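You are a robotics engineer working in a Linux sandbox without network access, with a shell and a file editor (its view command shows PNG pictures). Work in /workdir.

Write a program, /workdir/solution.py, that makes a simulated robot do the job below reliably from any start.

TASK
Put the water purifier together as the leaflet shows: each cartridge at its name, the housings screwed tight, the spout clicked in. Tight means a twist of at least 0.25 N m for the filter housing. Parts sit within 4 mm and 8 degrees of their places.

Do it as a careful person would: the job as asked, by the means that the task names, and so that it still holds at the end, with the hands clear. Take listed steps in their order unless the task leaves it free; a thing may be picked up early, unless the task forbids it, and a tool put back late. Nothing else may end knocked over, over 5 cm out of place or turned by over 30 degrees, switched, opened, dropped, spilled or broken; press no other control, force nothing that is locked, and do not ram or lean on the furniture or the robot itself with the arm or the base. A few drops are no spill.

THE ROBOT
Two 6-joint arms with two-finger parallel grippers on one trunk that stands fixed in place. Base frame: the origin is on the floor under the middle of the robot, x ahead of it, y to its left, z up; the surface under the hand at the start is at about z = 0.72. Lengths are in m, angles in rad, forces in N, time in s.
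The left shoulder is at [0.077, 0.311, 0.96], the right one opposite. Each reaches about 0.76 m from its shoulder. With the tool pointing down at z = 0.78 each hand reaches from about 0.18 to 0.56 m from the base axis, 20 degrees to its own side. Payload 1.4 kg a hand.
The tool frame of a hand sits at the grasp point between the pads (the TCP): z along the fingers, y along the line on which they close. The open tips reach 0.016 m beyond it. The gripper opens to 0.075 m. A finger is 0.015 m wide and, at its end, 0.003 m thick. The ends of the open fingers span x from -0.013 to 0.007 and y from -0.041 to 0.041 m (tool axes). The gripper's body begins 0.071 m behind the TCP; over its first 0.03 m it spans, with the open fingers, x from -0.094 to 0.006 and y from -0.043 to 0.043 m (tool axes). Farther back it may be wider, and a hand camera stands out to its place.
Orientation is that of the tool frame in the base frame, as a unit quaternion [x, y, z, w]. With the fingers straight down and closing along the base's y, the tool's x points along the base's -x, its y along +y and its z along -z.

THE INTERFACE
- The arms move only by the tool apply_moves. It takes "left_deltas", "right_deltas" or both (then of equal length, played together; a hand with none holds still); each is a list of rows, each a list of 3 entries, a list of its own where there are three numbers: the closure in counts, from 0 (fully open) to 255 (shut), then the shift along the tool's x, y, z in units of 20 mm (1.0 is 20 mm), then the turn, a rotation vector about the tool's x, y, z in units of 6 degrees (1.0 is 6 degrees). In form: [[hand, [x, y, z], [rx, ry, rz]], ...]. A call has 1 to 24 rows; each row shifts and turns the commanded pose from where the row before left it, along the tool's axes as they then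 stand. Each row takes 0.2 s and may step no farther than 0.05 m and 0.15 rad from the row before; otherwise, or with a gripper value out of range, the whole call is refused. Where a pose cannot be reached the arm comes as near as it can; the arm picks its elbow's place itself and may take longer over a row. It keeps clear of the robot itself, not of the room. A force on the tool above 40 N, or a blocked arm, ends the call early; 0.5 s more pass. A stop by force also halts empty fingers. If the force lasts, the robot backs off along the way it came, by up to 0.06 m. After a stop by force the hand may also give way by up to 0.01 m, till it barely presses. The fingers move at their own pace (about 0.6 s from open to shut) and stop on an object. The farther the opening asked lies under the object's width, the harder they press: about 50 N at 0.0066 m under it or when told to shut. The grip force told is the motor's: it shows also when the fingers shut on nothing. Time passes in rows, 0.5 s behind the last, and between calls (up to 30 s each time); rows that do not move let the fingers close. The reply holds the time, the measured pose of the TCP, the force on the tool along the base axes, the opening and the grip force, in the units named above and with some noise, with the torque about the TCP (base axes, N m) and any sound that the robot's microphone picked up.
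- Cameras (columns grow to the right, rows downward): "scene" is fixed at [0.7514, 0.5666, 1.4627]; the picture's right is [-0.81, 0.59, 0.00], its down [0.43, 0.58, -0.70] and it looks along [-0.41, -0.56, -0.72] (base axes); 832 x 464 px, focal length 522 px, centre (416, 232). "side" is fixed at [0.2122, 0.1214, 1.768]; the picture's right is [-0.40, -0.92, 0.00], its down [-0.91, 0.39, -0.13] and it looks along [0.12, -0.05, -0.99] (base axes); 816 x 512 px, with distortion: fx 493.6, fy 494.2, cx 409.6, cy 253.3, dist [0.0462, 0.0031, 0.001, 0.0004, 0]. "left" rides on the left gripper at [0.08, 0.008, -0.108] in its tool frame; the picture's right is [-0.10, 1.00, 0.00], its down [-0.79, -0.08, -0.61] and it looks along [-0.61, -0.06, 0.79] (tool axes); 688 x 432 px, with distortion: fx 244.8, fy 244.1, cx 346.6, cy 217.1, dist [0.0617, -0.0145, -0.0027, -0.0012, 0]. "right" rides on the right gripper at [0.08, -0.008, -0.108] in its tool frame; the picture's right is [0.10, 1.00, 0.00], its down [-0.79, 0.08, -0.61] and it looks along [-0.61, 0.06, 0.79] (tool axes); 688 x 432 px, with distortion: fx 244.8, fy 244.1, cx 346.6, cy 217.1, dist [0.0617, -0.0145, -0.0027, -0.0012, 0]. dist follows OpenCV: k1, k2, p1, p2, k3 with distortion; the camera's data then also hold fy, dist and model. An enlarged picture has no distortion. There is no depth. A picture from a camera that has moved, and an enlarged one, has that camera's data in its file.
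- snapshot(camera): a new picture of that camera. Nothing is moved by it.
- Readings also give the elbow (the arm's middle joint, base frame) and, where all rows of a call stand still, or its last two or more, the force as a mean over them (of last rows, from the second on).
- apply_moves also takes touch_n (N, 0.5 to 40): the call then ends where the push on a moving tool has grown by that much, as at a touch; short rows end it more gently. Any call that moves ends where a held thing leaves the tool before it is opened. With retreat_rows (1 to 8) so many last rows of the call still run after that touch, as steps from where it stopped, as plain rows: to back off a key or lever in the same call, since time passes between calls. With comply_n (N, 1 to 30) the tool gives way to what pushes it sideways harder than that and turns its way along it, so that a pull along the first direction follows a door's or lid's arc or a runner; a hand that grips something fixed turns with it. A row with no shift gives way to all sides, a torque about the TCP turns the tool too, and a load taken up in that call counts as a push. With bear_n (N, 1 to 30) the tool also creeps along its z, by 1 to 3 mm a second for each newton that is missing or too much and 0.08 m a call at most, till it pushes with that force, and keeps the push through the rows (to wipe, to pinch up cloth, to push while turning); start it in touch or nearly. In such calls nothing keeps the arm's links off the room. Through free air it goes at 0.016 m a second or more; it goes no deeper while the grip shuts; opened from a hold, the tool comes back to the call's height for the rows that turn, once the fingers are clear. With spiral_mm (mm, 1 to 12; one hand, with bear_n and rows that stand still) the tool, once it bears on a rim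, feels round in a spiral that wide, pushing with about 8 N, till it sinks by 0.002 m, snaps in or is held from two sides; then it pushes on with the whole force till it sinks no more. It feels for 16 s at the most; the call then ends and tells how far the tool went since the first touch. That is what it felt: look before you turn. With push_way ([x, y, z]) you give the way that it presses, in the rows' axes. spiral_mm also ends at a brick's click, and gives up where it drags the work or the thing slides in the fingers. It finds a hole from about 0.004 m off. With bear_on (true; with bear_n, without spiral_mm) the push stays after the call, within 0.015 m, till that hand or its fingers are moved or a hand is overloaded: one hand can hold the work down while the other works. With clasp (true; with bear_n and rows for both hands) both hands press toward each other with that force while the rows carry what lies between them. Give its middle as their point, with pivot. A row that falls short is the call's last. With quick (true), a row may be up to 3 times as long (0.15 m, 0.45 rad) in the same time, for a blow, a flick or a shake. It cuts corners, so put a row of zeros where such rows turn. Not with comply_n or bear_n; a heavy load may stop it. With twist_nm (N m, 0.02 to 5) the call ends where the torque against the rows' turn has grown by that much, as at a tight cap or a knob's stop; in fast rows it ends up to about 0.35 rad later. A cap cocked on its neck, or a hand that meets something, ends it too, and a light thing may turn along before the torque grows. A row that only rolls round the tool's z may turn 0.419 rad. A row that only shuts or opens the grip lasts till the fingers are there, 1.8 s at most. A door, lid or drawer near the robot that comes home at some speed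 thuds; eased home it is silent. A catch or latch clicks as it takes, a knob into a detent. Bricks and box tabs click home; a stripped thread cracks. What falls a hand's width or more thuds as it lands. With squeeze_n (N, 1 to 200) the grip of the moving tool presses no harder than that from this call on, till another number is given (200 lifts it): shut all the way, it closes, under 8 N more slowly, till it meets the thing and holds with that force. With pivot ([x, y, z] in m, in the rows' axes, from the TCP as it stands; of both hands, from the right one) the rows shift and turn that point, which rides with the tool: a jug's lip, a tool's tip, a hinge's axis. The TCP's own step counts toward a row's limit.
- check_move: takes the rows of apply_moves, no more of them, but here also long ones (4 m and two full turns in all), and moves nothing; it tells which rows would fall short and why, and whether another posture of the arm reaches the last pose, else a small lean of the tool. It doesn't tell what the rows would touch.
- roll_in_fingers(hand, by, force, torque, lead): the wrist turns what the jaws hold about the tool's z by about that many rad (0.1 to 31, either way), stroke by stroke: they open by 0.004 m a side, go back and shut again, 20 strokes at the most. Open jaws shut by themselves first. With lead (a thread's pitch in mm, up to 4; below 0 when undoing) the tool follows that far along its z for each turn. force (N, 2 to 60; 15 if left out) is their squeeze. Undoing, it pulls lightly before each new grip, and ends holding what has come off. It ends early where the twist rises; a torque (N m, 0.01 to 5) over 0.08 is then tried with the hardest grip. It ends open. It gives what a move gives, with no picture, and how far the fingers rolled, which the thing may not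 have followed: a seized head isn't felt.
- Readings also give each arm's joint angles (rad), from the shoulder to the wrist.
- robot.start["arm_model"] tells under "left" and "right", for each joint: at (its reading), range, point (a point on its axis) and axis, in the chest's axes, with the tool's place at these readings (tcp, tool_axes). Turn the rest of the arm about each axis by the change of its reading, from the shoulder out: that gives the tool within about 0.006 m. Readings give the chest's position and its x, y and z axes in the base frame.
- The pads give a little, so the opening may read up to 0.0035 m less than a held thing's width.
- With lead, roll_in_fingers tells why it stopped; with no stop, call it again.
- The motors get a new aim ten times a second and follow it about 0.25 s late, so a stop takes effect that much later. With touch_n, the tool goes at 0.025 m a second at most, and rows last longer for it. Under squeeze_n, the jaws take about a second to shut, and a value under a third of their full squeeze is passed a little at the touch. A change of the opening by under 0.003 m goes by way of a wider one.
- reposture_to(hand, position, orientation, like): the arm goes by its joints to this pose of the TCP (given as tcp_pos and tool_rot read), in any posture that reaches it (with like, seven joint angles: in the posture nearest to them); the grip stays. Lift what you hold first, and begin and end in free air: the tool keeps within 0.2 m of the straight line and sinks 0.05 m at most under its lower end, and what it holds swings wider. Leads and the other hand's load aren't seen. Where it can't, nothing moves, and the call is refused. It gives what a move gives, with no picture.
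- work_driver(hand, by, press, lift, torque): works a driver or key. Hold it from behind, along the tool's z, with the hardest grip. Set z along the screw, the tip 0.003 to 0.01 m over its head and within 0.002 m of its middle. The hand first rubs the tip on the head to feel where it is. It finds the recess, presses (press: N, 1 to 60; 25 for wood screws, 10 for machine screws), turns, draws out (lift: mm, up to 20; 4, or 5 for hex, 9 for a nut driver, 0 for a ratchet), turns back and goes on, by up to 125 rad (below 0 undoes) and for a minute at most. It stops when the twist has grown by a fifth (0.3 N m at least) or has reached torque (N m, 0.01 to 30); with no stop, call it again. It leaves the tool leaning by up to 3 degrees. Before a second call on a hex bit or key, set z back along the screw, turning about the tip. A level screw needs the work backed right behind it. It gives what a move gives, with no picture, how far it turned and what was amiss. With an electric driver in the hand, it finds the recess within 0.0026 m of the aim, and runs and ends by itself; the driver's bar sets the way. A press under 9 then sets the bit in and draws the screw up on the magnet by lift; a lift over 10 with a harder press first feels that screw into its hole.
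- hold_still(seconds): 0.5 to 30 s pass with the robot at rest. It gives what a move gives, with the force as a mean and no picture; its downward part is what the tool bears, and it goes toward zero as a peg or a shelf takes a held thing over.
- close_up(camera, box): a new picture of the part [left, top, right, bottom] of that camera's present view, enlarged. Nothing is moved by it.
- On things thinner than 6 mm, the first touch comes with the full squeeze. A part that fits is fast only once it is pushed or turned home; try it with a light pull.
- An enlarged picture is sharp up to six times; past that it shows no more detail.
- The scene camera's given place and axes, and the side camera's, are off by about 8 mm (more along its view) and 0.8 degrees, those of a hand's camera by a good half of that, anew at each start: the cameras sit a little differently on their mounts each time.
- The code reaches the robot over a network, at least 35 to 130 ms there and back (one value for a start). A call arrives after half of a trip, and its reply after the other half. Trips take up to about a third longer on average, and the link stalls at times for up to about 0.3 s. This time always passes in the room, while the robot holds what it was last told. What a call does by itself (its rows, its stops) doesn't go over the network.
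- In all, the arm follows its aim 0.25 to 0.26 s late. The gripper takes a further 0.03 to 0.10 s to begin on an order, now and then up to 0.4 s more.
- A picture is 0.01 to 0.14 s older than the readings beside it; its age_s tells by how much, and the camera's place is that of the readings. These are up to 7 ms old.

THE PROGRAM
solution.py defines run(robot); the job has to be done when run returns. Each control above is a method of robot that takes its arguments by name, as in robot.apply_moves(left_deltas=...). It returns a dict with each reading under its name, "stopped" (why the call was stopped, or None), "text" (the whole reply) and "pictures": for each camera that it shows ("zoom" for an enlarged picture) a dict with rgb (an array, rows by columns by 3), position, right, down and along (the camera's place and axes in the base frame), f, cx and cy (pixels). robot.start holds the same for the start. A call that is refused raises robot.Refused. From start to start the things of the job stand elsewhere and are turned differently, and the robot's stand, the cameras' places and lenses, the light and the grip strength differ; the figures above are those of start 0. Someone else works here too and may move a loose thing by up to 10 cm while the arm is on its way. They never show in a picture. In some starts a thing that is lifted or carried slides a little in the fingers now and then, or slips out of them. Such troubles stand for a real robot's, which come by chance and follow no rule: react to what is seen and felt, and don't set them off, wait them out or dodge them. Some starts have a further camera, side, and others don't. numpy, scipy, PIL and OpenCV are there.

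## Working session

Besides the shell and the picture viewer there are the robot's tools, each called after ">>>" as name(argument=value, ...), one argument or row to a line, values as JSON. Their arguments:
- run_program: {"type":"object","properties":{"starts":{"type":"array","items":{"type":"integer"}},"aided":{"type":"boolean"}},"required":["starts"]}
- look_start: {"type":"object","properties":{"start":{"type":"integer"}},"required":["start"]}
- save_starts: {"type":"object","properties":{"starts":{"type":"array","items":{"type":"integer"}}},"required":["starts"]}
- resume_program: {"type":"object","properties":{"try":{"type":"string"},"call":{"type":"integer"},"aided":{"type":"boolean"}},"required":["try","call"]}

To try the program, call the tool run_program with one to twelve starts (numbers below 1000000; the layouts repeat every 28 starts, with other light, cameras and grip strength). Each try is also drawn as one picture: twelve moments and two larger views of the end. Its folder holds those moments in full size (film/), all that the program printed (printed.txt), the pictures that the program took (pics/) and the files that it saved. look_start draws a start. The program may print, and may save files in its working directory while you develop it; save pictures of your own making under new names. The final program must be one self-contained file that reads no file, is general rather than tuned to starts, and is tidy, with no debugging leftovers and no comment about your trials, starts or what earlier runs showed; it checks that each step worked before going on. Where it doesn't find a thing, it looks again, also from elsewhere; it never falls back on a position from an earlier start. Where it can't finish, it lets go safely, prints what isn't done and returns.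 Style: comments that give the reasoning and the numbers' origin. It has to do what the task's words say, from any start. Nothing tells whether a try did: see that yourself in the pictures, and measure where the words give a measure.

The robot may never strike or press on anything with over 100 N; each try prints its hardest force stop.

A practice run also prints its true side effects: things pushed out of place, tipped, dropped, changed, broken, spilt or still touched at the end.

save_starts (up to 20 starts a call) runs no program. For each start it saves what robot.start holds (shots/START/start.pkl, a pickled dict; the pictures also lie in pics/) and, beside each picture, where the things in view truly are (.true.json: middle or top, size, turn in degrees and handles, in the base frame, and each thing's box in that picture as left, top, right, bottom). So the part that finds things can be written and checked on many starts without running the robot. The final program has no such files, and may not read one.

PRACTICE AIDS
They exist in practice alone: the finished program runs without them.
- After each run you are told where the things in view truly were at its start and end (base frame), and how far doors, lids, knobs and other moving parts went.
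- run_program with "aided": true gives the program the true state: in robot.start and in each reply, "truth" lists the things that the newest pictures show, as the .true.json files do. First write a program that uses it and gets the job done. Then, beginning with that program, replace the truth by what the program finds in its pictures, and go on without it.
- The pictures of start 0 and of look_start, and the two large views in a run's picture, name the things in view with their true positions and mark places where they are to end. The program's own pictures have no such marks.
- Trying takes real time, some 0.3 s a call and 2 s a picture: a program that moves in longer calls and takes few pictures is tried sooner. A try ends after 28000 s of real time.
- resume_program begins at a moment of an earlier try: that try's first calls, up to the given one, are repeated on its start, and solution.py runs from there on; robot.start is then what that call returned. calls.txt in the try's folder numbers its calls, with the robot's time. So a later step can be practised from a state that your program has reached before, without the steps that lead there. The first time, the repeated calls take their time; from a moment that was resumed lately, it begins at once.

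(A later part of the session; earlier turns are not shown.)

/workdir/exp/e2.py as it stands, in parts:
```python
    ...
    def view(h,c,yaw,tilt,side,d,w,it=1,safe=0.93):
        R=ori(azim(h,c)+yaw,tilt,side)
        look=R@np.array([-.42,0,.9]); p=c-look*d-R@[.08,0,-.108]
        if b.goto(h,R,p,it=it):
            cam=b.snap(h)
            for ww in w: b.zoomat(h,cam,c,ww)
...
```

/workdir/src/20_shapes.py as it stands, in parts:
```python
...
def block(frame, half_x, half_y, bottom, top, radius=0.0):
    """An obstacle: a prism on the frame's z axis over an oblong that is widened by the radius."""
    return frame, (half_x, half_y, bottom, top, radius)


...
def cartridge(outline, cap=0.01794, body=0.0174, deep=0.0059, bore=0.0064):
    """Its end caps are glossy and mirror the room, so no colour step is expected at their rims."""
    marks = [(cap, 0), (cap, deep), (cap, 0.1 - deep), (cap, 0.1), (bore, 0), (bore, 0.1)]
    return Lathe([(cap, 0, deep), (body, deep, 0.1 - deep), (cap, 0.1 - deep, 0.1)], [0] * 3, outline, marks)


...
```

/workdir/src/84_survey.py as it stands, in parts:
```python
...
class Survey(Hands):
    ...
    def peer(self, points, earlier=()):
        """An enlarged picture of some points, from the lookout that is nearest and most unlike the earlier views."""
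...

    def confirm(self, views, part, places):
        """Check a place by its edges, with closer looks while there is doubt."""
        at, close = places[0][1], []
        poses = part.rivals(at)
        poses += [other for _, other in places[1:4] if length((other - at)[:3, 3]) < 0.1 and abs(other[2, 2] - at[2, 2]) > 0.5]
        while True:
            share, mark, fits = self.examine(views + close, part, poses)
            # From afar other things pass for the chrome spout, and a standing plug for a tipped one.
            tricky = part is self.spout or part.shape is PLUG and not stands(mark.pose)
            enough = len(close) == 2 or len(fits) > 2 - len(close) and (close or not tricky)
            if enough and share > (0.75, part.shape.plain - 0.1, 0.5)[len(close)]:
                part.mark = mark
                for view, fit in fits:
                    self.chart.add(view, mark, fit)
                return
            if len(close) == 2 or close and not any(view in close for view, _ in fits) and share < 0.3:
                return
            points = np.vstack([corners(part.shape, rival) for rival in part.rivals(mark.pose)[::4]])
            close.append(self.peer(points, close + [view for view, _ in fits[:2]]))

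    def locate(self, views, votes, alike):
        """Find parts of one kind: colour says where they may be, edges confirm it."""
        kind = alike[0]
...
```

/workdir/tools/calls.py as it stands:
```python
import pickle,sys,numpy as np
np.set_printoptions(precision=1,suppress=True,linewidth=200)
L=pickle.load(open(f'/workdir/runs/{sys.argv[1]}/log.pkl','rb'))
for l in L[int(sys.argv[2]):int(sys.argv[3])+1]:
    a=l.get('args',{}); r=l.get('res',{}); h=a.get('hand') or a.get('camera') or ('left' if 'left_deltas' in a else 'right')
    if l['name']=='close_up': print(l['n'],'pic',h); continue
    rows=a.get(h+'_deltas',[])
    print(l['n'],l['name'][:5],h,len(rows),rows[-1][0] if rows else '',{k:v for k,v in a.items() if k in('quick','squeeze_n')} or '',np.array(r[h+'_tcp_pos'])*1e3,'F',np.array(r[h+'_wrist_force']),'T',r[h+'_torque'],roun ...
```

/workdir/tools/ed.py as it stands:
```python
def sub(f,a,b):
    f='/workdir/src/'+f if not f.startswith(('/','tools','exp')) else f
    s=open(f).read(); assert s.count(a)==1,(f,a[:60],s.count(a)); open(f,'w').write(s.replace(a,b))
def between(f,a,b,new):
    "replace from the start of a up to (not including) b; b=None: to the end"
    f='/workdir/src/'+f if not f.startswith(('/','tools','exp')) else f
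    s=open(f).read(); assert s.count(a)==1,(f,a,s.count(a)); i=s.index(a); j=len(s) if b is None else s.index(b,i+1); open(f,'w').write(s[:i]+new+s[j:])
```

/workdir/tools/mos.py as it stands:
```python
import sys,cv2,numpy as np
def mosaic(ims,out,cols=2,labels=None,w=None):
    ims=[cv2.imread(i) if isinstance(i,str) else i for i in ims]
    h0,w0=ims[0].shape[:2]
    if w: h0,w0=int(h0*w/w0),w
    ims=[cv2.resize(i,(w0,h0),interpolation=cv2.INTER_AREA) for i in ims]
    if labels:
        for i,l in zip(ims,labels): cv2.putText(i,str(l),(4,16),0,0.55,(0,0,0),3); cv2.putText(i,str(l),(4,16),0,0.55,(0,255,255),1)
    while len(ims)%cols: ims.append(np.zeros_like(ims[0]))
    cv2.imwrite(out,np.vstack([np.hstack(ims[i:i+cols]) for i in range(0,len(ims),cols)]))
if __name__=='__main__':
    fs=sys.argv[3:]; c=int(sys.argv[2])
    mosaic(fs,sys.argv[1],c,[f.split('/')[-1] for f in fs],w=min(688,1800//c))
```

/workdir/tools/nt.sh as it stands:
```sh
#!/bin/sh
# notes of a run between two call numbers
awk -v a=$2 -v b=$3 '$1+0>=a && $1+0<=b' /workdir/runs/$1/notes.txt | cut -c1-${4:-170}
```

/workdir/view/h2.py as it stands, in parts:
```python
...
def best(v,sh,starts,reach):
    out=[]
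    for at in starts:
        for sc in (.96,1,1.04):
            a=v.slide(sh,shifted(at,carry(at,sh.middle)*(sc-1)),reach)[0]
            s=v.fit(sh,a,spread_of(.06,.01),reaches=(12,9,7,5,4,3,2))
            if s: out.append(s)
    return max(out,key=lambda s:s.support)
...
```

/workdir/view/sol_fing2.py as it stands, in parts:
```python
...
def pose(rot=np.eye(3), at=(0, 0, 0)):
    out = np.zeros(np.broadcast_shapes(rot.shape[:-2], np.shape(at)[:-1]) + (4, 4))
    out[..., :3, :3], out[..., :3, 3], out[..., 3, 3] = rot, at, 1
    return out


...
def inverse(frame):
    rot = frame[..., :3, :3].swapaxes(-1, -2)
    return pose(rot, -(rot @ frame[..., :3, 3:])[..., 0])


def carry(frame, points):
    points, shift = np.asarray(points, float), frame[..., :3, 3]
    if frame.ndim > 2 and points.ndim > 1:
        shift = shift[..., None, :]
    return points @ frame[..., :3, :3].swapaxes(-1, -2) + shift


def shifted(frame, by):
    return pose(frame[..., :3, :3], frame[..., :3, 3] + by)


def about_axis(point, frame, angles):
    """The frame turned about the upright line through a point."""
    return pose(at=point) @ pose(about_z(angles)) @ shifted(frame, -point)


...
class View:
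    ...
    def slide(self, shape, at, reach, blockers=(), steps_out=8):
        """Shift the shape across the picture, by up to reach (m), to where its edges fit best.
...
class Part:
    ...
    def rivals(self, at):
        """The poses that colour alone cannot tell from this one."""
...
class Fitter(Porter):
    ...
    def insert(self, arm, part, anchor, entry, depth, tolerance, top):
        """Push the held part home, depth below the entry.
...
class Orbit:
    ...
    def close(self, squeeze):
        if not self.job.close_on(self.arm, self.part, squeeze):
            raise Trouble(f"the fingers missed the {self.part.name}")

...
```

View /workdir/view/a.png

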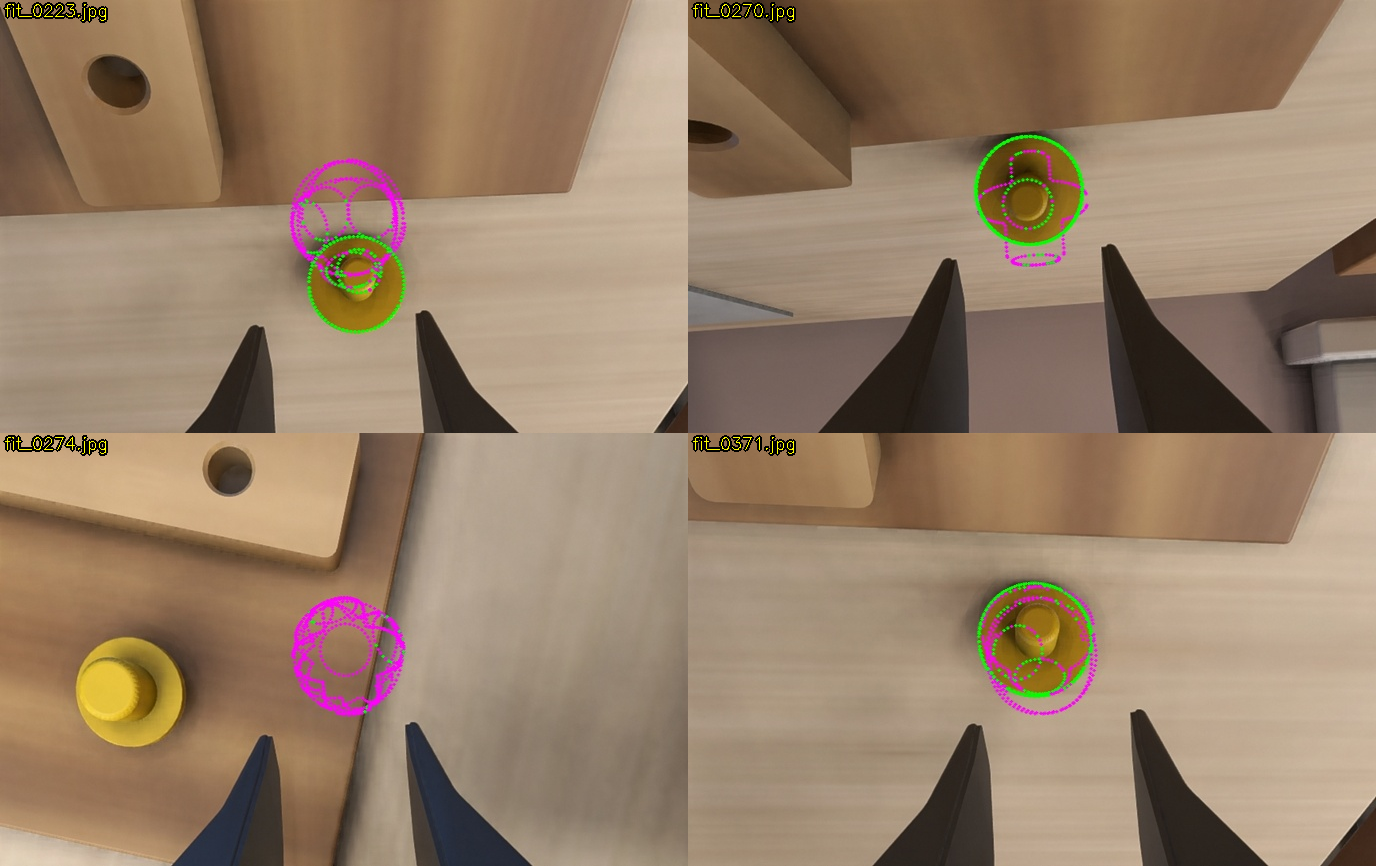

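```bash
cd /workdir; cat src/50_find.py; grep -n "class Leaflet" -A22 src/20_shapes.py; sh tools/nt.sh 035_start14 0 102 200| grep -i "leaflet"; sh tools/nt.sh 035_start17 0 110 170| grep -i "leaflet\|housing" | grep -v observe | head -40; grep -n "TROUBLE\|=====" runs/035_start17/notes.txt | cut -c1-120; ls tools
```

```text
# ---------------------------------------------------------------- finding things

def spread_of(turns, shifts):
    return np.diag(np.concatenate([np.ones(3) * turns, np.ones(3) * shifts]) ** 2)


class Grid:
    """The part of the table that the arms can reach, as a raster with x down the rows."""

    corner = (0.16, -0.72)

    def __init__(self, pitch):
        self.pitch = pitch
        self.x, self.y = np.meshgrid(*map(np.arange, self.corner, (0.82, 0.72), (pitch, pitch)), indexing="ij")

    def warp(self, view, camera, image, height):
        """The picture as it would lie on a level plane, and where that plane is in view."""
        points = carry(inverse(camera), np.stack([self.x, self.y, np.full_like(self.x, height)], -1))
        pixels = view.pixels(points)
        return sample(image, pixels), view.shows(pixels) & (points[..., 2] > 0.05)

    def box(self, half_length, half_width, yaw, reach):
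        ticks = np.arange(-math.ceil(reach / self.pitch), math.ceil(reach / self.pitch) + 1) * self.pitch
        x, y = np.meshgrid(ticks, ticks, indexing="ij")
        along, across = x * math.cos(yaw) + y * math.sin(yaw), y * math.cos(yaw) - x * math.sin(yaw)
        return ((abs(along) <= half_length) & (abs(across) <= half_width)).astype(np.float32)

    def peaks(self, scores, count, apart):
        """Best (score, layer, x, y) of a stack of score maps."""
        best, layer = scores.max(0), scores.argmax(0)
        # Near the border a part of the pattern lies off the grid.
        best[(abs(self.y) > 0.67) | (self.x < 0.18)] = -9
        for _ in range(count):
            at = np.unravel_index(best.argmax(), best.shape)
            yield float(best[at]), layer[at], self.x[at], self.y[at]
            best[np.hypot(self.x - self.x[at], self.y - self.y[at]) < apart] = -9


def wood_colour(view, camera):
    """The table top fills most of the middle of the work space."""
    grid = Grid(0.012)
    colours, seen = grid.warp(view, camera, view.rgb, TABLE)
    seen &= (abs(grid.x - 0.4) < 0.2) & (abs(grid.y) < 0.5)
    colours = LOG[colours[seen] if seen.sum() > 50 else view.rgb[~view.hidden]]
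    # Boards, shadows and parts are darker than the wood; of the rest the base is the bluer part.
    colours = colours[colours[:, 0] >= np.percentile(colours[:, 0], 45)]
    tint = colours[:, 2] - colours[:, 0]
    return np.median(colours[tint <= np.percentile(tint, 60)], 0)


def search_base(view, camera):
    """Find the base with the camera's pose known only to some degrees: a white oblong on wood,
    confirmed by the edges of its necks and labels. Returns a sighting or None."""
    grid = Grid(0.008)
    colours, seen = grid.warp(view, camera, view.blurred(2) - wood_colour(view, camera), TABLE + BASE.top)
    white = np.minimum((colours[..., 2] - colours[..., 0] - 0.1) / 0.08, (colours[..., 1] + 0.3) / 0.15)
    white = (np.clip(white, -1, 1) * seen).astype(np.float32)
    yaws, scores = np.arange(0, math.pi, math.pi / 18), []
    for yaw in yaws:
        inside = grid.box(0.135, 0.05, yaw, 0.19)
        around = grid.box(0.175, 0.09, yaw, 0.19) - grid.box(0.15, 0.065, yaw, 0.19)
        kernel = inside / inside.sum() - around / around.sum()
        scores.append(cv2.filter2D(white, -1, kernel, borderType=cv2.BORDER_CONSTANT))
    back = inverse(camera)
    for score, layer, x, y in grid.peaks(np.array(scores), 3, 0.06):
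        if score < 0.5:
            break
        tried = []
        for twist, scale in itertools.product(np.add.outer([0, math.pi], [-0.11, 0, 0.11]).ravel(), (0.94, 1, 1.06)):
            at = back @ upright(x, y, TABLE, yaws[layer] + twist)
            tried.append(view.slide(BASE, shifted(at, at[:3, 3] * (scale - 1)), 0.035, (), 14))
        fits = [view.fit(BASE, at, spread_of(0.08, 0.03), (), (12, 9, 7, 5, 4, 2.5, 2))
                for at, _ in sorted(tried, key=lambda one: -one[1])[:3]]
        fits = [fit for fit in fits if fit and fit.support > 0.82 and fit.count > 90]
        if fits:
            return max(fits, key=lambda fit: fit.count)
    return None


def soft(value, start, end):
    return np.clip((value - start) / (end - start), 0, 1)


def colour_classes(view, camera):
    """How much each pixel of the halved picture looks like each kind of thing (0 to 255), from its
    log colour against the wood's. "clear" tells which pixels count at all."""
    def halved(image):
        return cv2.resize(image, None, fx=0.5, fy=0.5, interpolation=cv2.INTER_AREA)

    image = view.blurred(0.7)
    red, green, blue = cv2.split(halved(image) - wood_colour(view, camera))
    cold, tint = blue - red, green - (red + blue) / 2
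    verdant = soft(tint, 0.12, 0.25) * soft(cold, -0.1, 0.15)
    # Chrome has no colour of its own, but an upright tube of it is streaked from top to bottom.
    slope_x, slope_y = (cv2.Sobel(image[..., 1], -1, *order) / 8 for order in ((1, 0), (0, 1)))
    x, y = np.meshgrid(*(np.float32(np.arange(size) - centre) / view.f for size, centre in zip(view.size, view.centre)))
    up = camera[2, :3].tolist()
    up_x, up_y = up[0] - x * up[2], up[1] - y * up[2]
    streaks = (abs(slope_x * up_y - slope_y * up_x) - 2.5 * abs(slope_x * up_x + slope_y * up_y)) / (np.hypot(up_x, up_y) + 1e-6)
    classes = {
        "red": cv2.dilate(soft(tint, -0.1, -0.2) * soft(cold, -0.1, -0.3), np.ones((2, 2), np.uint8)),
        "yellow": soft(tint, 0.08, 0.18) * soft(cold, -0.3, -0.55),
        "green": verdant,
        "black": soft(green, -0.75, -1.1) * soft(cold, -0.15, 0) * soft(cold, 0.85, 0.6) * (1 - verdant),
        "blue": soft(cold, 0.25, 0.45) * soft(green, -0.1, -0.35) * (1 - verdant),
        "white": soft(cold, 0.04, 0.14) * soft(cold, 0.7, 0.5) * soft(green, -0.9, -0.6) * soft(abs(tint), 0.15, 0.1),
        "chrome": soft(halved(cv2.GaussianBlur(np.clip(streaks, -0.03, 0.12), (0, 0), 2.5)), 0.003, 0.03),
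        "ink": soft(halved(cv2.dilate(np.hypot(slope_x, slope_y), np.ones((5, 5), np.uint8))), 0.03, 0.08),
        "wood": soft(abs(tint), 0.14, 0.08) * soft(cold, 0.3, 0.15) * soft(cold, -0.45, -0.3) * soft(green, -0.8, -0.6),
        "clear": 1}
    # Sight lines that hardly fall pass over the whole table and tell nothing.
    clear = halved(np.float32((x * up[0] + y * up[1] + up[2] < -0.2) & ~view.hidden))
    return {name: np.uint8(255 * share * clear) for name, share in classes.items()}


class Votes:
    """For each point over the table, the share of the views in which it has a colour. Only where
    a thing of that colour truly is do all views agree."""

    def __init__(self, views, cameras):
        self.grid, self.levels, self.views = Grid(0.004), {}, []
        for view, camera in zip(views, cameras):
            view.classes = view.classes or colour_classes(view, camera)
            lens = np.array([[view.f, 0, view.centre[0] - 0.5], [0, view.f, view.centre[1] - 0.5], [0, 0, 2]])
            self.views.append((lens @ inverse(camera)[:3], view.classes))

    def total(self, colour, height):
        grid = self.grid
        plane = np.array([[0, grid.pitch, grid.x[0, 0]], [grid.pitch, 0, grid.y[0, 0]], [0, 0, height], [0, 0, 1]])
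        total = np.zeros(grid.x.shape, np.uint16)
        for projection, classes in self.views:
            total += cv2.warpPerspective(classes[colour], projection @ plane, grid.x.shape[::-1],
                                         flags=cv2.INTER_LINEAR | cv2.WARP_INVERSE_MAP)
        return total

    def level(self, colour, height):
        """A point that is in few views starts with most of a view against it."""
        height = round(height / 0.004) * 0.004
        if ("clear", height) not in self.levels:
            self.levels["clear", height] = self.total("clear", height) + np.float32(200)
        if (colour, height) not in self.levels:
            self.levels = {key: level for key, level in self.levels.items() if key[0] in ("clear", colour)}
            self.levels[colour, height] = self.total(colour, height) / self.levels["clear", height]
        return self.levels[colour, height]

    def mean(self, colour, points):
        """Mean vote of a set of points, for each place on the grid that their x and y count from."""
        total = np.zeros(self.grid.x.shape, np.float32)
        for x, y, z in points:
            source, target = zip(*[(slice(max(by, 0), size + min(by, 0)), slice(max(-by, 0), size + min(-by, 0)))
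                                   for by, size in zip((round(x / self.grid.pitch), round(y / self.grid.pitch)), total.shape)])
            total[target] += self.level(colour, z)[source]
        return total / len(points)

    def likeness(self, shape, colour, stances):
        """For each stance and place on the grid: the colour inside the shape, less that just outside."""
        inside, outside = shape.probes()
        return np.array([self.mean(colour, carry(at, inside)) - 0.7 * self.mean(colour, [
            point for point in carry(at, outside) if point[2] > TABLE - 0.003]) for at in stances])

    def candidates(self, shape, colour, stances, count):
        """The best (score, pose) of a part."""
        peaks = self.grid.peaks(self.likeness(shape, colour, stances), count, shape.radius + 0.008)
        return [(score, shifted(stances[layer], [x, y, 0])) for score, layer, x, y in peaks]

    def base_places(self, before, fitted):
        """The best poses of a base that was pushed from this pose, by its colour and its fitted parts'."""
        stances = upright(0, 0, TABLE, heading(before[:3, 0])) @ pose(about_z(np.radians(np.arange(-80, 81, 4))))
        scores = self.likeness(BASE, "white", stances)
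        for part in fitted:
            if part.colour not in ("white", "chrome"):
                scores += self.likeness(part.shape, part.colour, stances @ part.seat) / 2
        scores[:, np.hypot(self.grid.x - before[0, 3], self.grid.y - before[1, 3]) > 0.15] = -9
        return [shifted(stances[layer], [x, y, 0]) for _, layer, x, y in self.grid.peaks(scores, 2, 0.02)]

    def bare_table(self):
        """For each place on the grid, the distance to the nearest thing that is not bare table top."""
        bare = (self.level("wood", TABLE) > 0.4) & (self.level("ink", TABLE) < 0.3)
        bare = cv2.medianBlur(np.pad(bare, 1).astype(np.uint8), 3)
        return cv2.distanceTransform(bare, cv2.DIST_L2, 5)[1:-1, 1:-1] * self.grid.pitch
315:class Leaflet:
316-    """An A3 sheet that leans back on a stand; origin in the middle of its lower edge, y to the back."""
317-
318-    sheet, radius = pose(about_x(-0.468)), 0.2
319-
320-    def blocks(self, at):
321-        return [block(at @ self.sheet @ pose(at=Y * 0.04), 0.21, 0.04, -0.02, 0.302, 0.004)]
322-
323-    def probes(self):
324-        """The drawings of its two rows of panels; its blank lower strip and the table beside it."""
325-        drawings = [[x + dx, 0, z] for x in (-0.152, -0.051, 0.051, 0.152) for dx in (-0.025, 0, 0.025)
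326-                    for z in (0.055, 0.08, 0.19)]
327-        blank = [[x, 0, z] for x in (-0.235, 0.235) for z in (0.03, 0.055, 0.08)] + [
328-            [x, 0, z] for x in (-0.03, 0.07, 0.13, 0.17) for z in (0.022, 0.115)]
329-        return carry(self.sheet, drawings), np.vstack([carry(self.sheet, blank), line([-0.2, -0.02, 0], [0.2, -0.02, 0], Z, 0.04)[0]])
330-
331-
332-class Fingers:
333-    """Both fingers in the tool frame; y counts outwards from a finger's pad."""
334-
335-    outer = np.array([[0.006, 0.002, 0.0145], [0.006, 0.007, -0.0123], [0.0061, 0.0224, -0.0488]])
336-    inner = np.array([[-0.0023, -0.0002, 0.0156], [-0.0122, -0.0004, 0.0069], [-0.0428, 0.0013, -0.0287]])
337-    end = np.array([[0.005, 0.0003, 0.0154], [0.005, 0.0013, 0.0154]])
18 leaflet 0.7303 [ 0.644 -0.028  0.72 ] -1.518
18 leaflet 0.7394 [ 0.644 -0.024  0.72 ] -1.518
50 leaflet 0.796 [ 0.644 -0.024  0.72 ] -1.518
62 leaflet 0.796 [ 0.644 -0.024  0.72 ] -1.518
92 leaflet 0.8188 [ 0.644 -0.024  0.72 ] -1.518
92 leaflet 0.82 [ 0.644 -0.024  0.72 ] -1.518
18 leaflet 0.7004 [ 0.648 -0.064  0.72 ] -1.623
18 candidate housing (1.427 1.352 0.9854 0.8883)
18 examine housing ((0.8859 5 0 0)) 5 [ 0.532 -0.28   0.79 ] [0. 0. 1.]
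18 candidate housing (1.352 0.9854 0.8883 0.8303)
18 examine housing ((0.8563 3 0 0)) 3 [ 0.384 -0.424  0.79 ] [0. 0. 1.]
18 candidate housing (0.9854 0.8883 0.8256 0.797)
18 examine housing ((0.3407 2 91 8) (0.7348 4 91 -172)) 4 [ 0.648 -0.42   0.75 ] [-0.991 -0.131 -0.012]
20 examine housing ((0.175 2 91 8) (0.3775 4 91 -172)) 5 [ 0.648 -0.42   0.75 ] [-0.991 -0.131 -0.012]
23 examine housing ((0.06327 1 91 8) (0.2087 3 91 -172)) 5 [ 0.648 -0.42   0.75 ] [-0.991 -0.131 -0.012]
23 candidate housing (0.8883 0.8256 0.797 0.7696)
23 examine housing ((0.1655 1 91 -7) (0.3817 2 91 -173)) 3 [ 0.612 -0.44   0.75 ] [ 0.991 -0.13  -0.012]
25 examine housing ((0.08871 1 91 0) (0.196 2 91 180)) 4 [ 0.612 -0.44   0.75 ] [ 0.991 -0.13  -0.012]
25 candidate housing (0.8256 0.797 0.7696)
25 examine housing ((0.2147 2 91 -8) (0.1229 1 91 158)) 4 [ 0.692 -0.428  0.75 ] [-0.924  0.382 -0.012]
28 examine housing ((0.1021 2 91 -8) (0.1271 2 91 172)) 5 [ 0.692 -0.428  0.75 ] [-0.924  0.382 -0.012]
28 candidate housing (0.797 0.7696)
28 examine housing ((0.6236 1 91 -52) (0.686 1 91 128)) 1 [ 0.656 -0.476  0.75 ] [-0.609  0.793 -0.012]
30 examine housing ((0.121 1 91 -52) (0 0 91 135)) 2 [ 0.656 -0.476  0.75 ] [-0.609  0.793 -0.012]
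30 leaflet 0.718 [ 0.64 -0.06  0.72] -1.571
52 leaflet 0.7782 [ 0.644 -0.052  0.72 ] -1.571
52 candidate housing (1.111 0.8015 0.7458 0.7397)
52 examine housing ((0.4901 4 91 8) (0.3856 3 91 -172)) 5 [ 0.644 -0.424  0.75 ] [-0.991 -0.131 -0.012]
54 examine housing ((0.2448 3 91 8) (0.2457 3 91 -172)) 5 [ 0.644 -0.424  0.75 ] [-0.991 -0.131 -0.012]
54 candidate housing (0.8015 0.7458 0.7397 0.7339)
54 examine housing ((0.1225 1 91 -8) (0.172 1 91 172)) 5 [ 0.68 -0.42  0.75] [-0.924  0.382 -0.012]
56 examine housing ((0.09522 1 91 -8) (0.1338 1 91 172)) 5 [ 0.68 -0.42  0.75] [-0.924  0.382 -0.012]
56 candidate housing (0.7458 0.7397 0.7339 0.7003)
56 examine housing ((0.1469 1 91 8) (0 0 91 -172)) 5 [ 0.604 -0.436  0.75 ] [-0.991 -0.131 -0.012]
59 examine housing ((0.09022 1 91 8) (0 0 91 -172)) 5 [ 0.604 -0.436  0.75 ] [-0.991 -0.131 -0.012]
59 candidate housing (0.7397 0.7339 0.7003)
59 examine housing ((0 0 91 -8) (0 0 91 172)) 5 [ 0.72  -0.428  0.75 ] [-0.924  0.382 -0.012]
61 examine housing ((0 0 91 -8) (0 0 91 172)) 5 [ 0.72  -0.428  0.75 ] [-0.924  0.382 -0.012]
61 leaflet 0.7782 [ 0.644 -0.052  0.72 ] -1.571
80 leaflet 0.8057 [ 0.644 -0.048  0.72 ] -1.623
80 candidate housing (1.112 0.8971 0.7788 0.7781)
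80 examine housing ((0.3538 3 91 8) (0.6981 5 91 -172)) 5 [ 0.644 -0.424  0.75 ] [-0.991 -0.131 -0.012]
82 examine housing ((0.1589 2 91 8) (0.3757 4 91 -172)) 5 [ 0.644 -0.424  0.75 ] [-0.991 -0.131 -0.012]
85 examine housing ((0.06777 1 91 8) (0.2225 3 91 -172)) 5 [ 0.644 -0.424  0.75 ] [-0.991 -0.131 -0.012]
85 candidate housing (0.8971 0.7788 0.7781 0.731)
85 examine housing ((0.1148 1 91 0) (0.3342 3 91 180)) 5 [ 0.608 -0.44   0.75 ] [ 0.991 -0.13  -0.012]
1:0 ===== find the parts 0
491:93 ===== fit the seal ring at neck 1 177.2
533:141 ===== fit the seal ring at neck 2 235.9
569:179 ===== fit the seal ring at neck 3 281.1
600:204 ===== fit the sediment cartridge at neck 1 314.3
630:233 ===== fit the carbon cartridge at neck 2 358
660:263 ===== fit the mineral cartridge at neck 3 398.9
691:304 ===== fit the end plug at neck 1 454.5
733:359 ===== fit the end plug at neck 2 524.5
781:408 ===== fit the end plug at neck 3 586.9
832:466 ===== fit the housing at neck 1 657.2
890:509 ===== tighten the housing at neck 1 743.9
907:531 TROUBLE stopped in row 2 (right hand): the force on the tool passed its limit at 40 N (the readings are from aft
909:531 ===== tighten the housing at neck 1 793
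1377:700 ===== fit the housing at neck 2 1145
1443:755 ===== tighten the housing at neck 2 1261
1500:823 ===== fit the housing at neck 3 1441
1517:832 TROUBLE the housing is not to be seen
1519:832 ===== fit the housing at neck 3 1465
1910:934 TROUBLE the housing is not to be seen
1912:934 ===== fit the housing at neck 3 1667
2307:1032 TROUBLE the housing is not to be seen
2309:1032 ===== fit the housing at neck 3 1846
2684:1128 TROUBLE the housing is not to be seen
2686:1128 ===== fit the housing at neck 3 2024
3072:1228 TROUBLE the housing is not to be seen
3074:1228 ===== fit the housing at neck 3 2216
3460:1330 TROUBLE the housing is not to be seen
a1.py
a10.py
a2.py
a3.py
a4.py
a5.py
a6.py
a7.py
a8.py
a9.py
b1.py
b2.py
b3.py
b4.py
basefit.py
bm.py
calls.py
cols.py
data.py
dev.py
ed.py
efit.py
fing.py
fing2.py
g1.py
g2.py
g3.py
g4.py
geo.py
harness.py
hg.py
hp.py
hs.py
hs2.py
hs3.py
hs4.py
hs5.py
kin0.py
lay.py
maps.py
mk.sh
mkcal.py
mock.py
mos.py
nt.sh
off.py
pk.py
pul.py
pul2.py
replay.py
sb.py
sb2.py
sb3.py
slide.py
stiff.py
sv.py
t_base.py
tm.py
truth.py
turns.py
yaws.py
```

View /workdir/runs/035_start17/film.png

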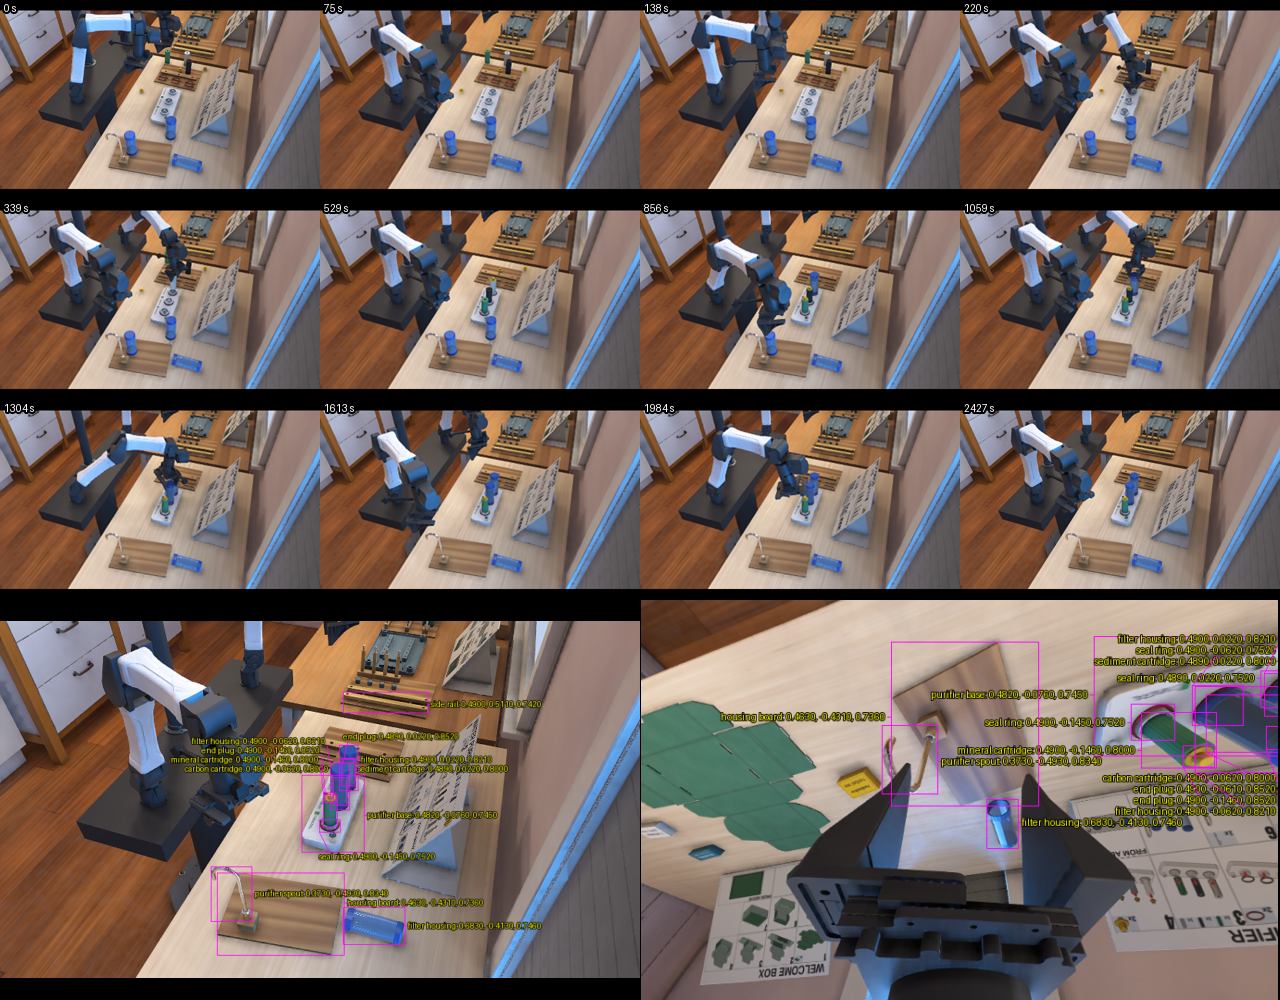

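```bash
cd /workdir; python3 tools/mos.py view/a.png 2 runs/035_start17/fit_0020.jpg runs/035_start17/fit_0023.jpg runs/035_start17/fit_0082.jpg runs/035_start17/fit_0085.jpg; sh tools/nt.sh 035_start17 509 533 220; python3 tools/calls.py 035_start17 520 533; cat src/89_turn.py; cat tools/replay.py | head -40
```

```text
509 observe base (1 30)
509   surprise 2.5 shift [-0.9  1.  -2.1]
509 observe housing (0.68 229)
509 examine housing ((0.6813 1 0 -91)) 1 [0.475 0.007 0.828] [ 0. -0.  1.]
509 SITS housing [ 1.1 -0.1  0.2] [-0.331  0.842] 3.599
509 SITS housing [ 1.1 -0.1  0.2] [-0.331  0.842] 3.599
509 wall 805 robot 735
509 ===== tighten the housing at neck 1 743.9
509 ORBIT right 20 0 [200.  50. 130.] 1.583
509 travel right 1 1 1 [ 0.455 -0.01   0.929]
512 observe base (0.96 26)
512   surprise 1.8 shift [-1.1  0.5  0.8]
515 settle [ 0.7 -1.3 -0.2] -> [-0.8  1.6  1. ] [0.505 0.208 0.215] 1
517 observe base (0.89 24)
517   surprise 7.4 shift [-3.8  0.3  4.3]
518 gripped housing 0.0507 27.4
519 turn 123.1 [-0.08  0.17  0.11] [8.2 6.1 3.2] 0.0505
520 turn 53.24 [ 0.37 -0.63 -0.11] [-13.3 -10.7  11.1] 0.0514
522 STROKE 150.1 False
525 observe base None
526 gripped housing 0.0512 26.6
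527 turn 123 [-0.04  0.09  0.13] [6.8 4.5 0.2] 0.0503
528 turn 53.69 [ 0.26 -0.79 -0.08] [-18.4 -15.9  11.2] 0.0511
529 STOPPED apply_moves stopped in row 2 (right hand): the force on the tool passed its limit at 40 N (the readings are from after the stop); the commanded pose is now the measured one
531 TROUBLE stopped in row 2 (right hand): the force on the tool passed its limit at 40 N (the readings are from after the stop); the commanded pose is now the measured one
531 wall 889 robot 819
531 ===== tighten the housing at neck 1 793
533 travel right 1 1 1 [ 0.3 -0.4  1. ]
520 apply right 19 255  [499.2  52.8 897.4] F [-13.3 -10.7  11.1] T [0.37, -0.63, -0.11] 51.4  
521 apply right 2 255  [494.1  47.3 881. ] F [-2.4 -2.2 -1.6] T [0.13, -0.22, -0.11] 50.9  
522 apply right 2 37 {'squeeze_n': 200} [495.4  47.7 882.6] F [6.9 5.  0.4] T [-0.1, 0.04, 0.03] 64.8  
523 apply right 24 37  [486.3  35.  881.4] F [-6.3 -3.5 -1.2] T [-0.02, -0.08, -0.07] 64.8  
524 apply right 10 37  [494.4  36.6 875.2] F [-7.5 -4.1 -3.2] T [-0.04, -0.06, -0.06] 64.8  
525 pic right
526 apply right 2 255 {'squeeze_n': 30} [497.5  38.6 876.4] F [1.9 1.6 1.8] T [-0.12, 0.13, 0.01] 51.2  
527 apply right 19 255  [484.4  36.4 876. ] F [6.8 4.5 0.2] T [-0.04, 0.09, 0.13] 50.3  
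528 apply right 19 255  [511.1  61.8 912.1] F [-18.4 -15.9  11.2] T [0.26, -0.79, -0.08] 51.1  
529 apply right 2 255  [494.5  43.6 870.3] F [-6.1 -2.2  0.7] T [0.16, -0.28, -0.09] 50.6  stopped in row 2 (right hand): the force on the tool passed 
530 repos left 0   [ 299.   408.8 1012. ] F [-0.2 -0.7  0.2] T [0.01, -0.03, -0.03] 26.0  
531 repos right 0   [497.   47.9 880.5] F [-7.  -5.6 -1.2] T [-0.05, 0.17, -0.01] 49.9  
532 apply right 1 255  [495.4  46.9 872.8] F [2.  1.3 2.5] T [0.05, -0.25, -0.01] 49.9  
533 apply right 2 41 {'squeeze_n': 200} [495.6  46.5 874.1] F [-15.1 -14.2  -5.4] T [0.06, -0.08, 0.04] 63.1  


# ---------------------------------------------------------------- turning fitted parts

STEP = math.radians(10)
# Twists (N m) with a margin over the 0.25 that is asked; the reading is good to about 0.05.
ENOUGH, FIRM = 0.31, 0.4


class Orbit:
    """The way of a hand round the axis of a fitted part, by one hold; spin 0 is the part's seat."""

    def __init__(self, job, arm, part, hold):
        self.job, self.arm, self.part, self.hold, self.spin = job, arm, part, hold, None
        self.seat = part.seat

    def tool(self, spin):
        return self.job.base.mark.pose @ self.seat @ pose(about_z(spin)) @ self.hold

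    def enter(self, spin):
        """Bring the open hand round the part."""
        job, self.spin = self.job, spin
        way = job.come_near(self.arm, self.part, self.tool(spin), 0.013)
        near = job.tool(self.arm)
        if job.base_moved(self.arm):
            raise Trouble("the base has been moved")
        if length((job.tool(self.arm) - near)[:3, 3]) > 0.025:
            way = job.come_near(self.arm, self.part, self.tool(spin), 0.013)
        job.close_in(self.arm, self.tool(spin), way)

    def go(self, spin, pace, **options):
        spins = np.linspace(self.spin, spin, 2 + int(abs(spin - self.spin) / STEP))[1:]
        try:
            self.job.glide(self.arm, self.tool(spins), pace, **options)
        finally:
            self.spin = spin + difference(self.job.tool(self.arm), self.tool(spin))[2]

    def close(self, squeeze):
        if not self.job.close_on(self.arm, self.part, squeeze):
            raise Trouble(f"the fingers missed the {self.part.name}")

    def open(self):
        self.arm.relax()
        self.arm.set_opening(self.part.grip.width + 0.013)


class Turner(Fitter):
    """Screws the housings down."""

    def longest_stroke(self, part):
        """The orbit that needs the fewest strokes with the least strain: its highest and lowest spin,
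        and the spin at which the hand comes and goes."""
        for self.brush in (0, 0.004):
            holding, coming, _ = self.table(part, self.where(part), SPINS, (0,), 0.013)
            choices = []
            for arm, hold, spin in zip(*np.nonzero(np.isfinite(coming))):
                costs = np.roll(holding[arm, hold], -spin)
                ahead, behind = (np.append(side < 2, False).argmin() for side in (costs[1:], costs[:0:-1]))
                strain = np.append(costs[:ahead + 1], costs[len(costs) - behind:]).mean() + part.grip.costs[hold]
                choices.append((12 / (ahead + behind + 0.01) + strain + abs(part.grip.leans[hold]) + 0.1 * coming[arm, hold, spin],
                                arm, hold, STEP * (spin + np.array([ahead, -behind, 0]))))
            if choices and min(choices)[0] < 12:
                cost, arm, hold, spins = min(choices)
                note("ORBIT", self.arms[arm].name, math.degrees(part.grip.leans[hold]), part.grip.costs[hold], np.degrees(spins), cost)
                return Orbit(self, self.arms[arm], part, part.grip.holds[hold]), *spins
        raise Trouble("no hand can turn the housing")

    def twist(self, arm):
        return arm.reading("torque")[2]

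    def stroke(self, orbit, end):
        """Turn clockwise, bearing down lightly, to the end or until it gets stiff. Returns whether it did.

        With a squeeze of 30 N the pads slip at about 0.55 N m, well before the thread can strip.
        """
        part, spin, stiff = orbit.part, orbit.spin, False
        # A housing that is due to be tight gets short strokes, so that the base is never spun round.
        end = max(end, spin - max((3.15 - part.turns) * 2 * math.pi, 0.4))
        orbit.close(30)
        while spin > end + 0.03 and not stiff:
            # The thread has three turns; near their end the twist is felt after each short step.
            step = min(np.clip((2.9 - part.turns) * 2 * math.pi, 0.2, 1.35), spin - end)
            spin, part.turns = spin - step, part.turns + step / (2 * math.pi)
            orbit.go(spin, 0.02, force=-(3 if part.turns < 2.9 else 5) * Z, rest=1)
            note("turn", math.degrees(orbit.spin), np.array(orbit.arm.reading("torque")), np.array(orbit.arm.reading("wrist_force")), orbit.arm.opening)
            # A free housing reads up to 0.16 N m.
            stiff = self.twist(orbit.arm) > 0.28
        orbit.open()
        return stiff

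    def test_twist(self, orbit):
        """The twist that the housing stands, tried up to FIRM. The joints' friction shows in the
        torque, so the same turn is first made with open fingers. Bearing down keeps the base still."""
        orbit.go(orbit.spin - 0.08, 0.006)
        idle, start, most = self.twist(orbit.arm), orbit.spin, 0
        orbit.close(45)
        for angle in (0.04, 0.06, 0.08, 0.1, 0.12, 0.14):
            if most < FIRM:
                orbit.go(start - angle, 0.006, force=-6 * Z)
                most = max(most, self.twist(orbit.arm) - idle)
                note("TIGHT?", angle, math.degrees(orbit.spin - start), idle, np.array(orbit.arm.reading("torque")), np.array(orbit.arm.reading("wrist_force")))
        orbit.open()
        return most

    def tighten(self, seat):
        """Tight is a housing that stands the twist FIRM once or ENOUGH twice, or takes the base along."""
        part = self.fitted_at(self.housings, seat)
        orbit, start, end, door = self.longest_stroke(part)
        orbit.enter(door)
        stiff, proofs, most, before = False, 0, part.turns + 4.2, self.base.mark.pose
        while proofs < 2 and part.turns < most:
            orbit.go(start, 0.02)
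            self.look(orbit.arm, None, [self.base])
            if part.turns < 2.5:
                before = self.base.mark.pose
            if stiff or part.turns > 3.14:
                twist = self.test_twist(orbit)
                proofs += (twist > ENOUGH) + (twist > FIRM) + 2 * (difference(before, self.base.mark.pose)[2] > 0.2)
            if proofs < 2:
                stiff = self.stroke(orbit, end)
                note("STROKE", part.turns * 360, stiff)
        orbit.go(door, 0.02)
        self.back_off(orbit.arm, part)
        if proofs < 2:
            raise Trouble("the housing does not get tight")
        part.seat = at_height(part.seat, HOUSING_SEAT)
        self.find_at(part, part.seat, orbit.arm)
        # Where it does not show, the count of its turns has to tell.
        part.tight = length(self.offset(part, self.base.mark.pose @ part.seat)) < 0.0045 if part.mark else part.turns > 2.7
        part.mark = None
        if not part.tight:
            raise Trouble("the housing is stiff but not down on its seal")


"offline survey on the recorded pictures of a run; aimed looks are served from the recorded ones"
exec(open('/workdir/tools/off.py').read())
import time,resource
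LINES=[]
def note(*a,**k):
    if a[0] in ('candidate','leaflet','examine','PEER'): LINES.append(' '.join(map(_fmt,a)))
def start_of(run): return int(run.split('start')[1])
def replayed(run,keep=False):
    Zs=zooms(run); ns=sorted(Zs); wide=[n for n in ns if Zs[n][0]['args']['box'][2]-Zs[n][0]['args']['box'][0]>600]; near=[n for n in ns if n not in wide]
    st=pickle.load(open('/workdir/shots/0/start.pkl','rb')); st=dict(st); st.update({k:v for k,v in getlog(run)[0]['res'].items() if k!='pictures'})
    for h in SIDE: st['pictures'][h].update(getlog(run)[0]['res']['pictures'][h])
    class S(Survey):
        def park(s,arm): pass
        def get(s,n):
            v=oldview(run,n,s if s.chart.fingers else None); v.arm=s.arms[v.arm.side<0]; v.n=n
            if keep: v.forget=lambda:None; s.kept.append(v)
            return v
        def tour(s):
            k=s.tours%(len(wide)//12); s.tours+=1
            if s.tours>1: note('PEER','tour')
            return [s.get(n) for n in wide[12*k:12*k+12]]
        def peer(s,points,earlier=()):
            best=(0,wide[0])
            for n in near:
                if n in [getattr(v,'n') for v in earlier]: continue
                v=s.get(n); u=v.pixels(carry(inverse(s.chart.camera(v)),points)); sc=v.shows(u).mean()**3*v.f
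                if keep: s.kept.pop()
                best=max(best,(sc,n))
            note('PEER',best); return s.get(best[1])
    J=S(Link(types.SimpleNamespace(start=st,log=[]))); J.kept=[]; J.survey(); return J
def judge(J,s):
    T=things(s%28); out=[]
    b=[t for t in T if 'base' in t['name']][0]; G=J.base.mark.pose@inverse(upright(*b['centre'][:2],TABLE,np.radians(b['yaw'])))
    for p in J.parts:
        if not p.mark: out.append(p.name[:4]+':MISSING'); continue
        at=inverse(G)@p.mark.pose; sp=p is J.spout; c=carry(at,p.shape.middle if not sp else [0,-.0235,.1])
        t=min([t for t in T if p.name in t['name'] and 'board' not in t['name']],key=lambda t:length(c-t['centre']))
        d=(c-t['centre'])*1e3; dt=np.degrees(np.arccos(min(1,at[2,2])))-t['tilt']
        w=length(d)>15 or abs(dt)>10
        out.append('%s:%d/%d/%d%s'%(p.name[:4],length(d[:2]),d[2],dt,'!!' if w else '')+(' yaw%d'%np.degrees(wrapped(heading(at[:3,0])-np.radians(t['yaw']))) if sp else ''))
```

View /workdir/view/a.png

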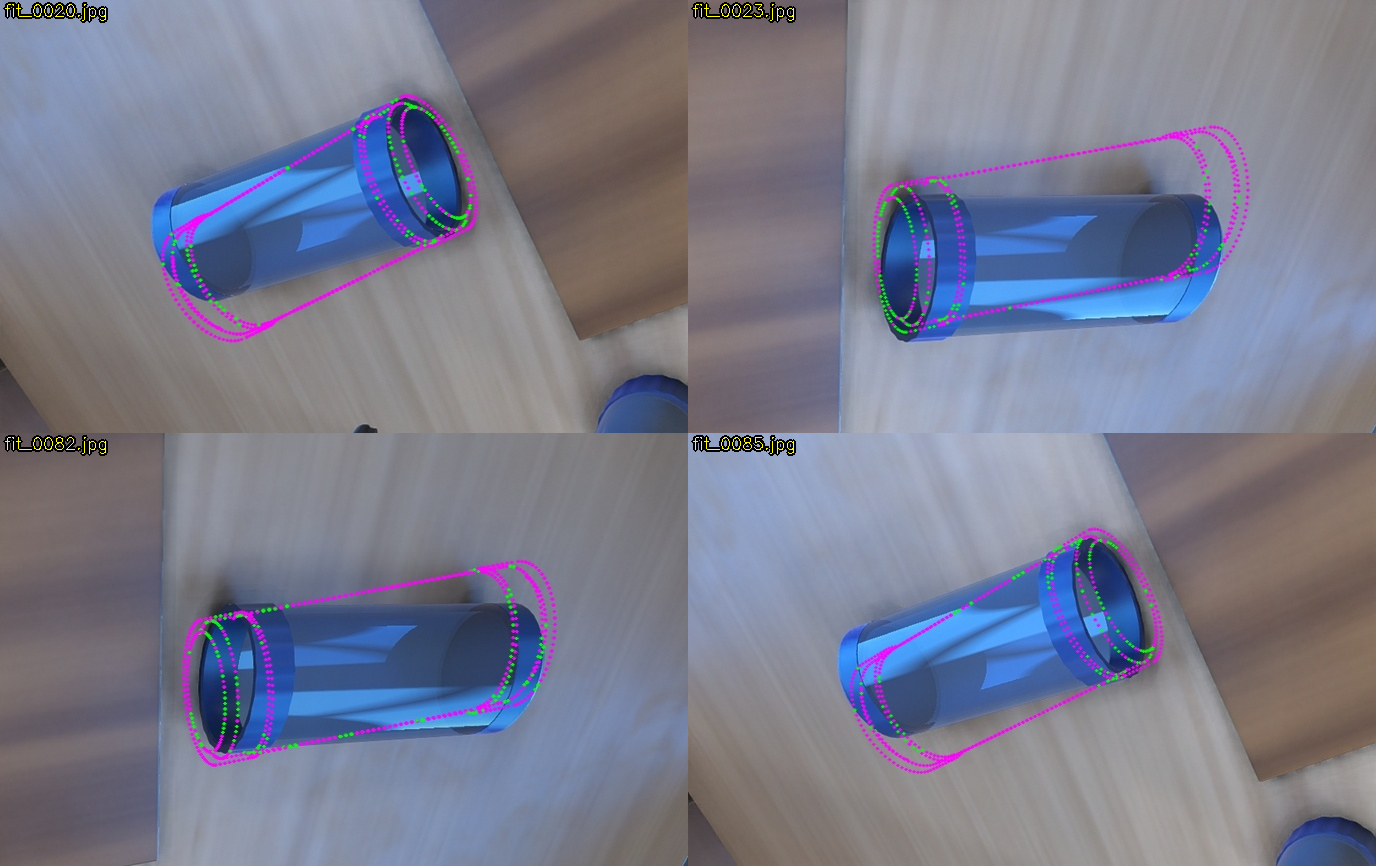

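```bash
cd /workdir; export OMP_NUM_THREADS=1; tail -n +41 tools/replay.py; python3 - <<'E'
import sys; sys.path.insert(0,'tools')
from ed import *
sub('84_survey.py','''    def confirm(self, views, part, places):''','''    def homed(self, view, part, at):
        """Colour may misplace a part by 0.03 m and a lying one by 25 degrees. Of such poses on the
        table, the one whose outline this view shows best."""
        camera, middle = self.chart.camera(view), carry(at, part.shape.middle)
        screens = self.screens(view, part, inverse(camera) @ at)
        turned = about_axis(middle, at, np.linspace(-0.48, 0.48, 13)) if abs(at[2, 2]) < 0.9 else [at]
        slid, _ = max((view.slide(part.shape, inverse(camera) @ one, 0.03, screens, 16) for one in turned), key=lambda one: one[1])
        sight = carry(camera @ slid, part.shape.middle) - camera[:3, 3]
        return shifted(camera @ slid, sight * ((middle - camera[:3, 3])[2] / sight[2] - 1))

    def confirm(self, views, part, places):''')
sub('84_survey.py','''            close.append(self.peer(points, close + [view for view, _ in fits[:2]]))
''','''            close.append(self.peer(points, close + [view for view, _ in fits[:2]]))
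            if part is not self.spout:
                poses += part.rivals(self.homed(close[-1], part, mark.pose))
''')
sub('20_shapes.py','''        return [block(at @ self.sheet @ pose(at=Y * 0.04), 0.21, 0.04, -0.02, 0.302, 0.004)]''','''        """The sheet, and the table behind it, where its white would pass for a cartridge."""
        return [block(at @ self.sheet @ pose(at=Y * 0.04), 0.21, 0.04, -0.02, 0.302, 0.004),
                block(at @ pose(at=Y * 0.19), 0.2, 0.15, 0, 0.06, 0.004)]''')
E
grep -n "def block" -A32 src/60_room.py; python3 tools/replay.py 035_start14 035_start17
```

```text
    return ' '.join(out)
```

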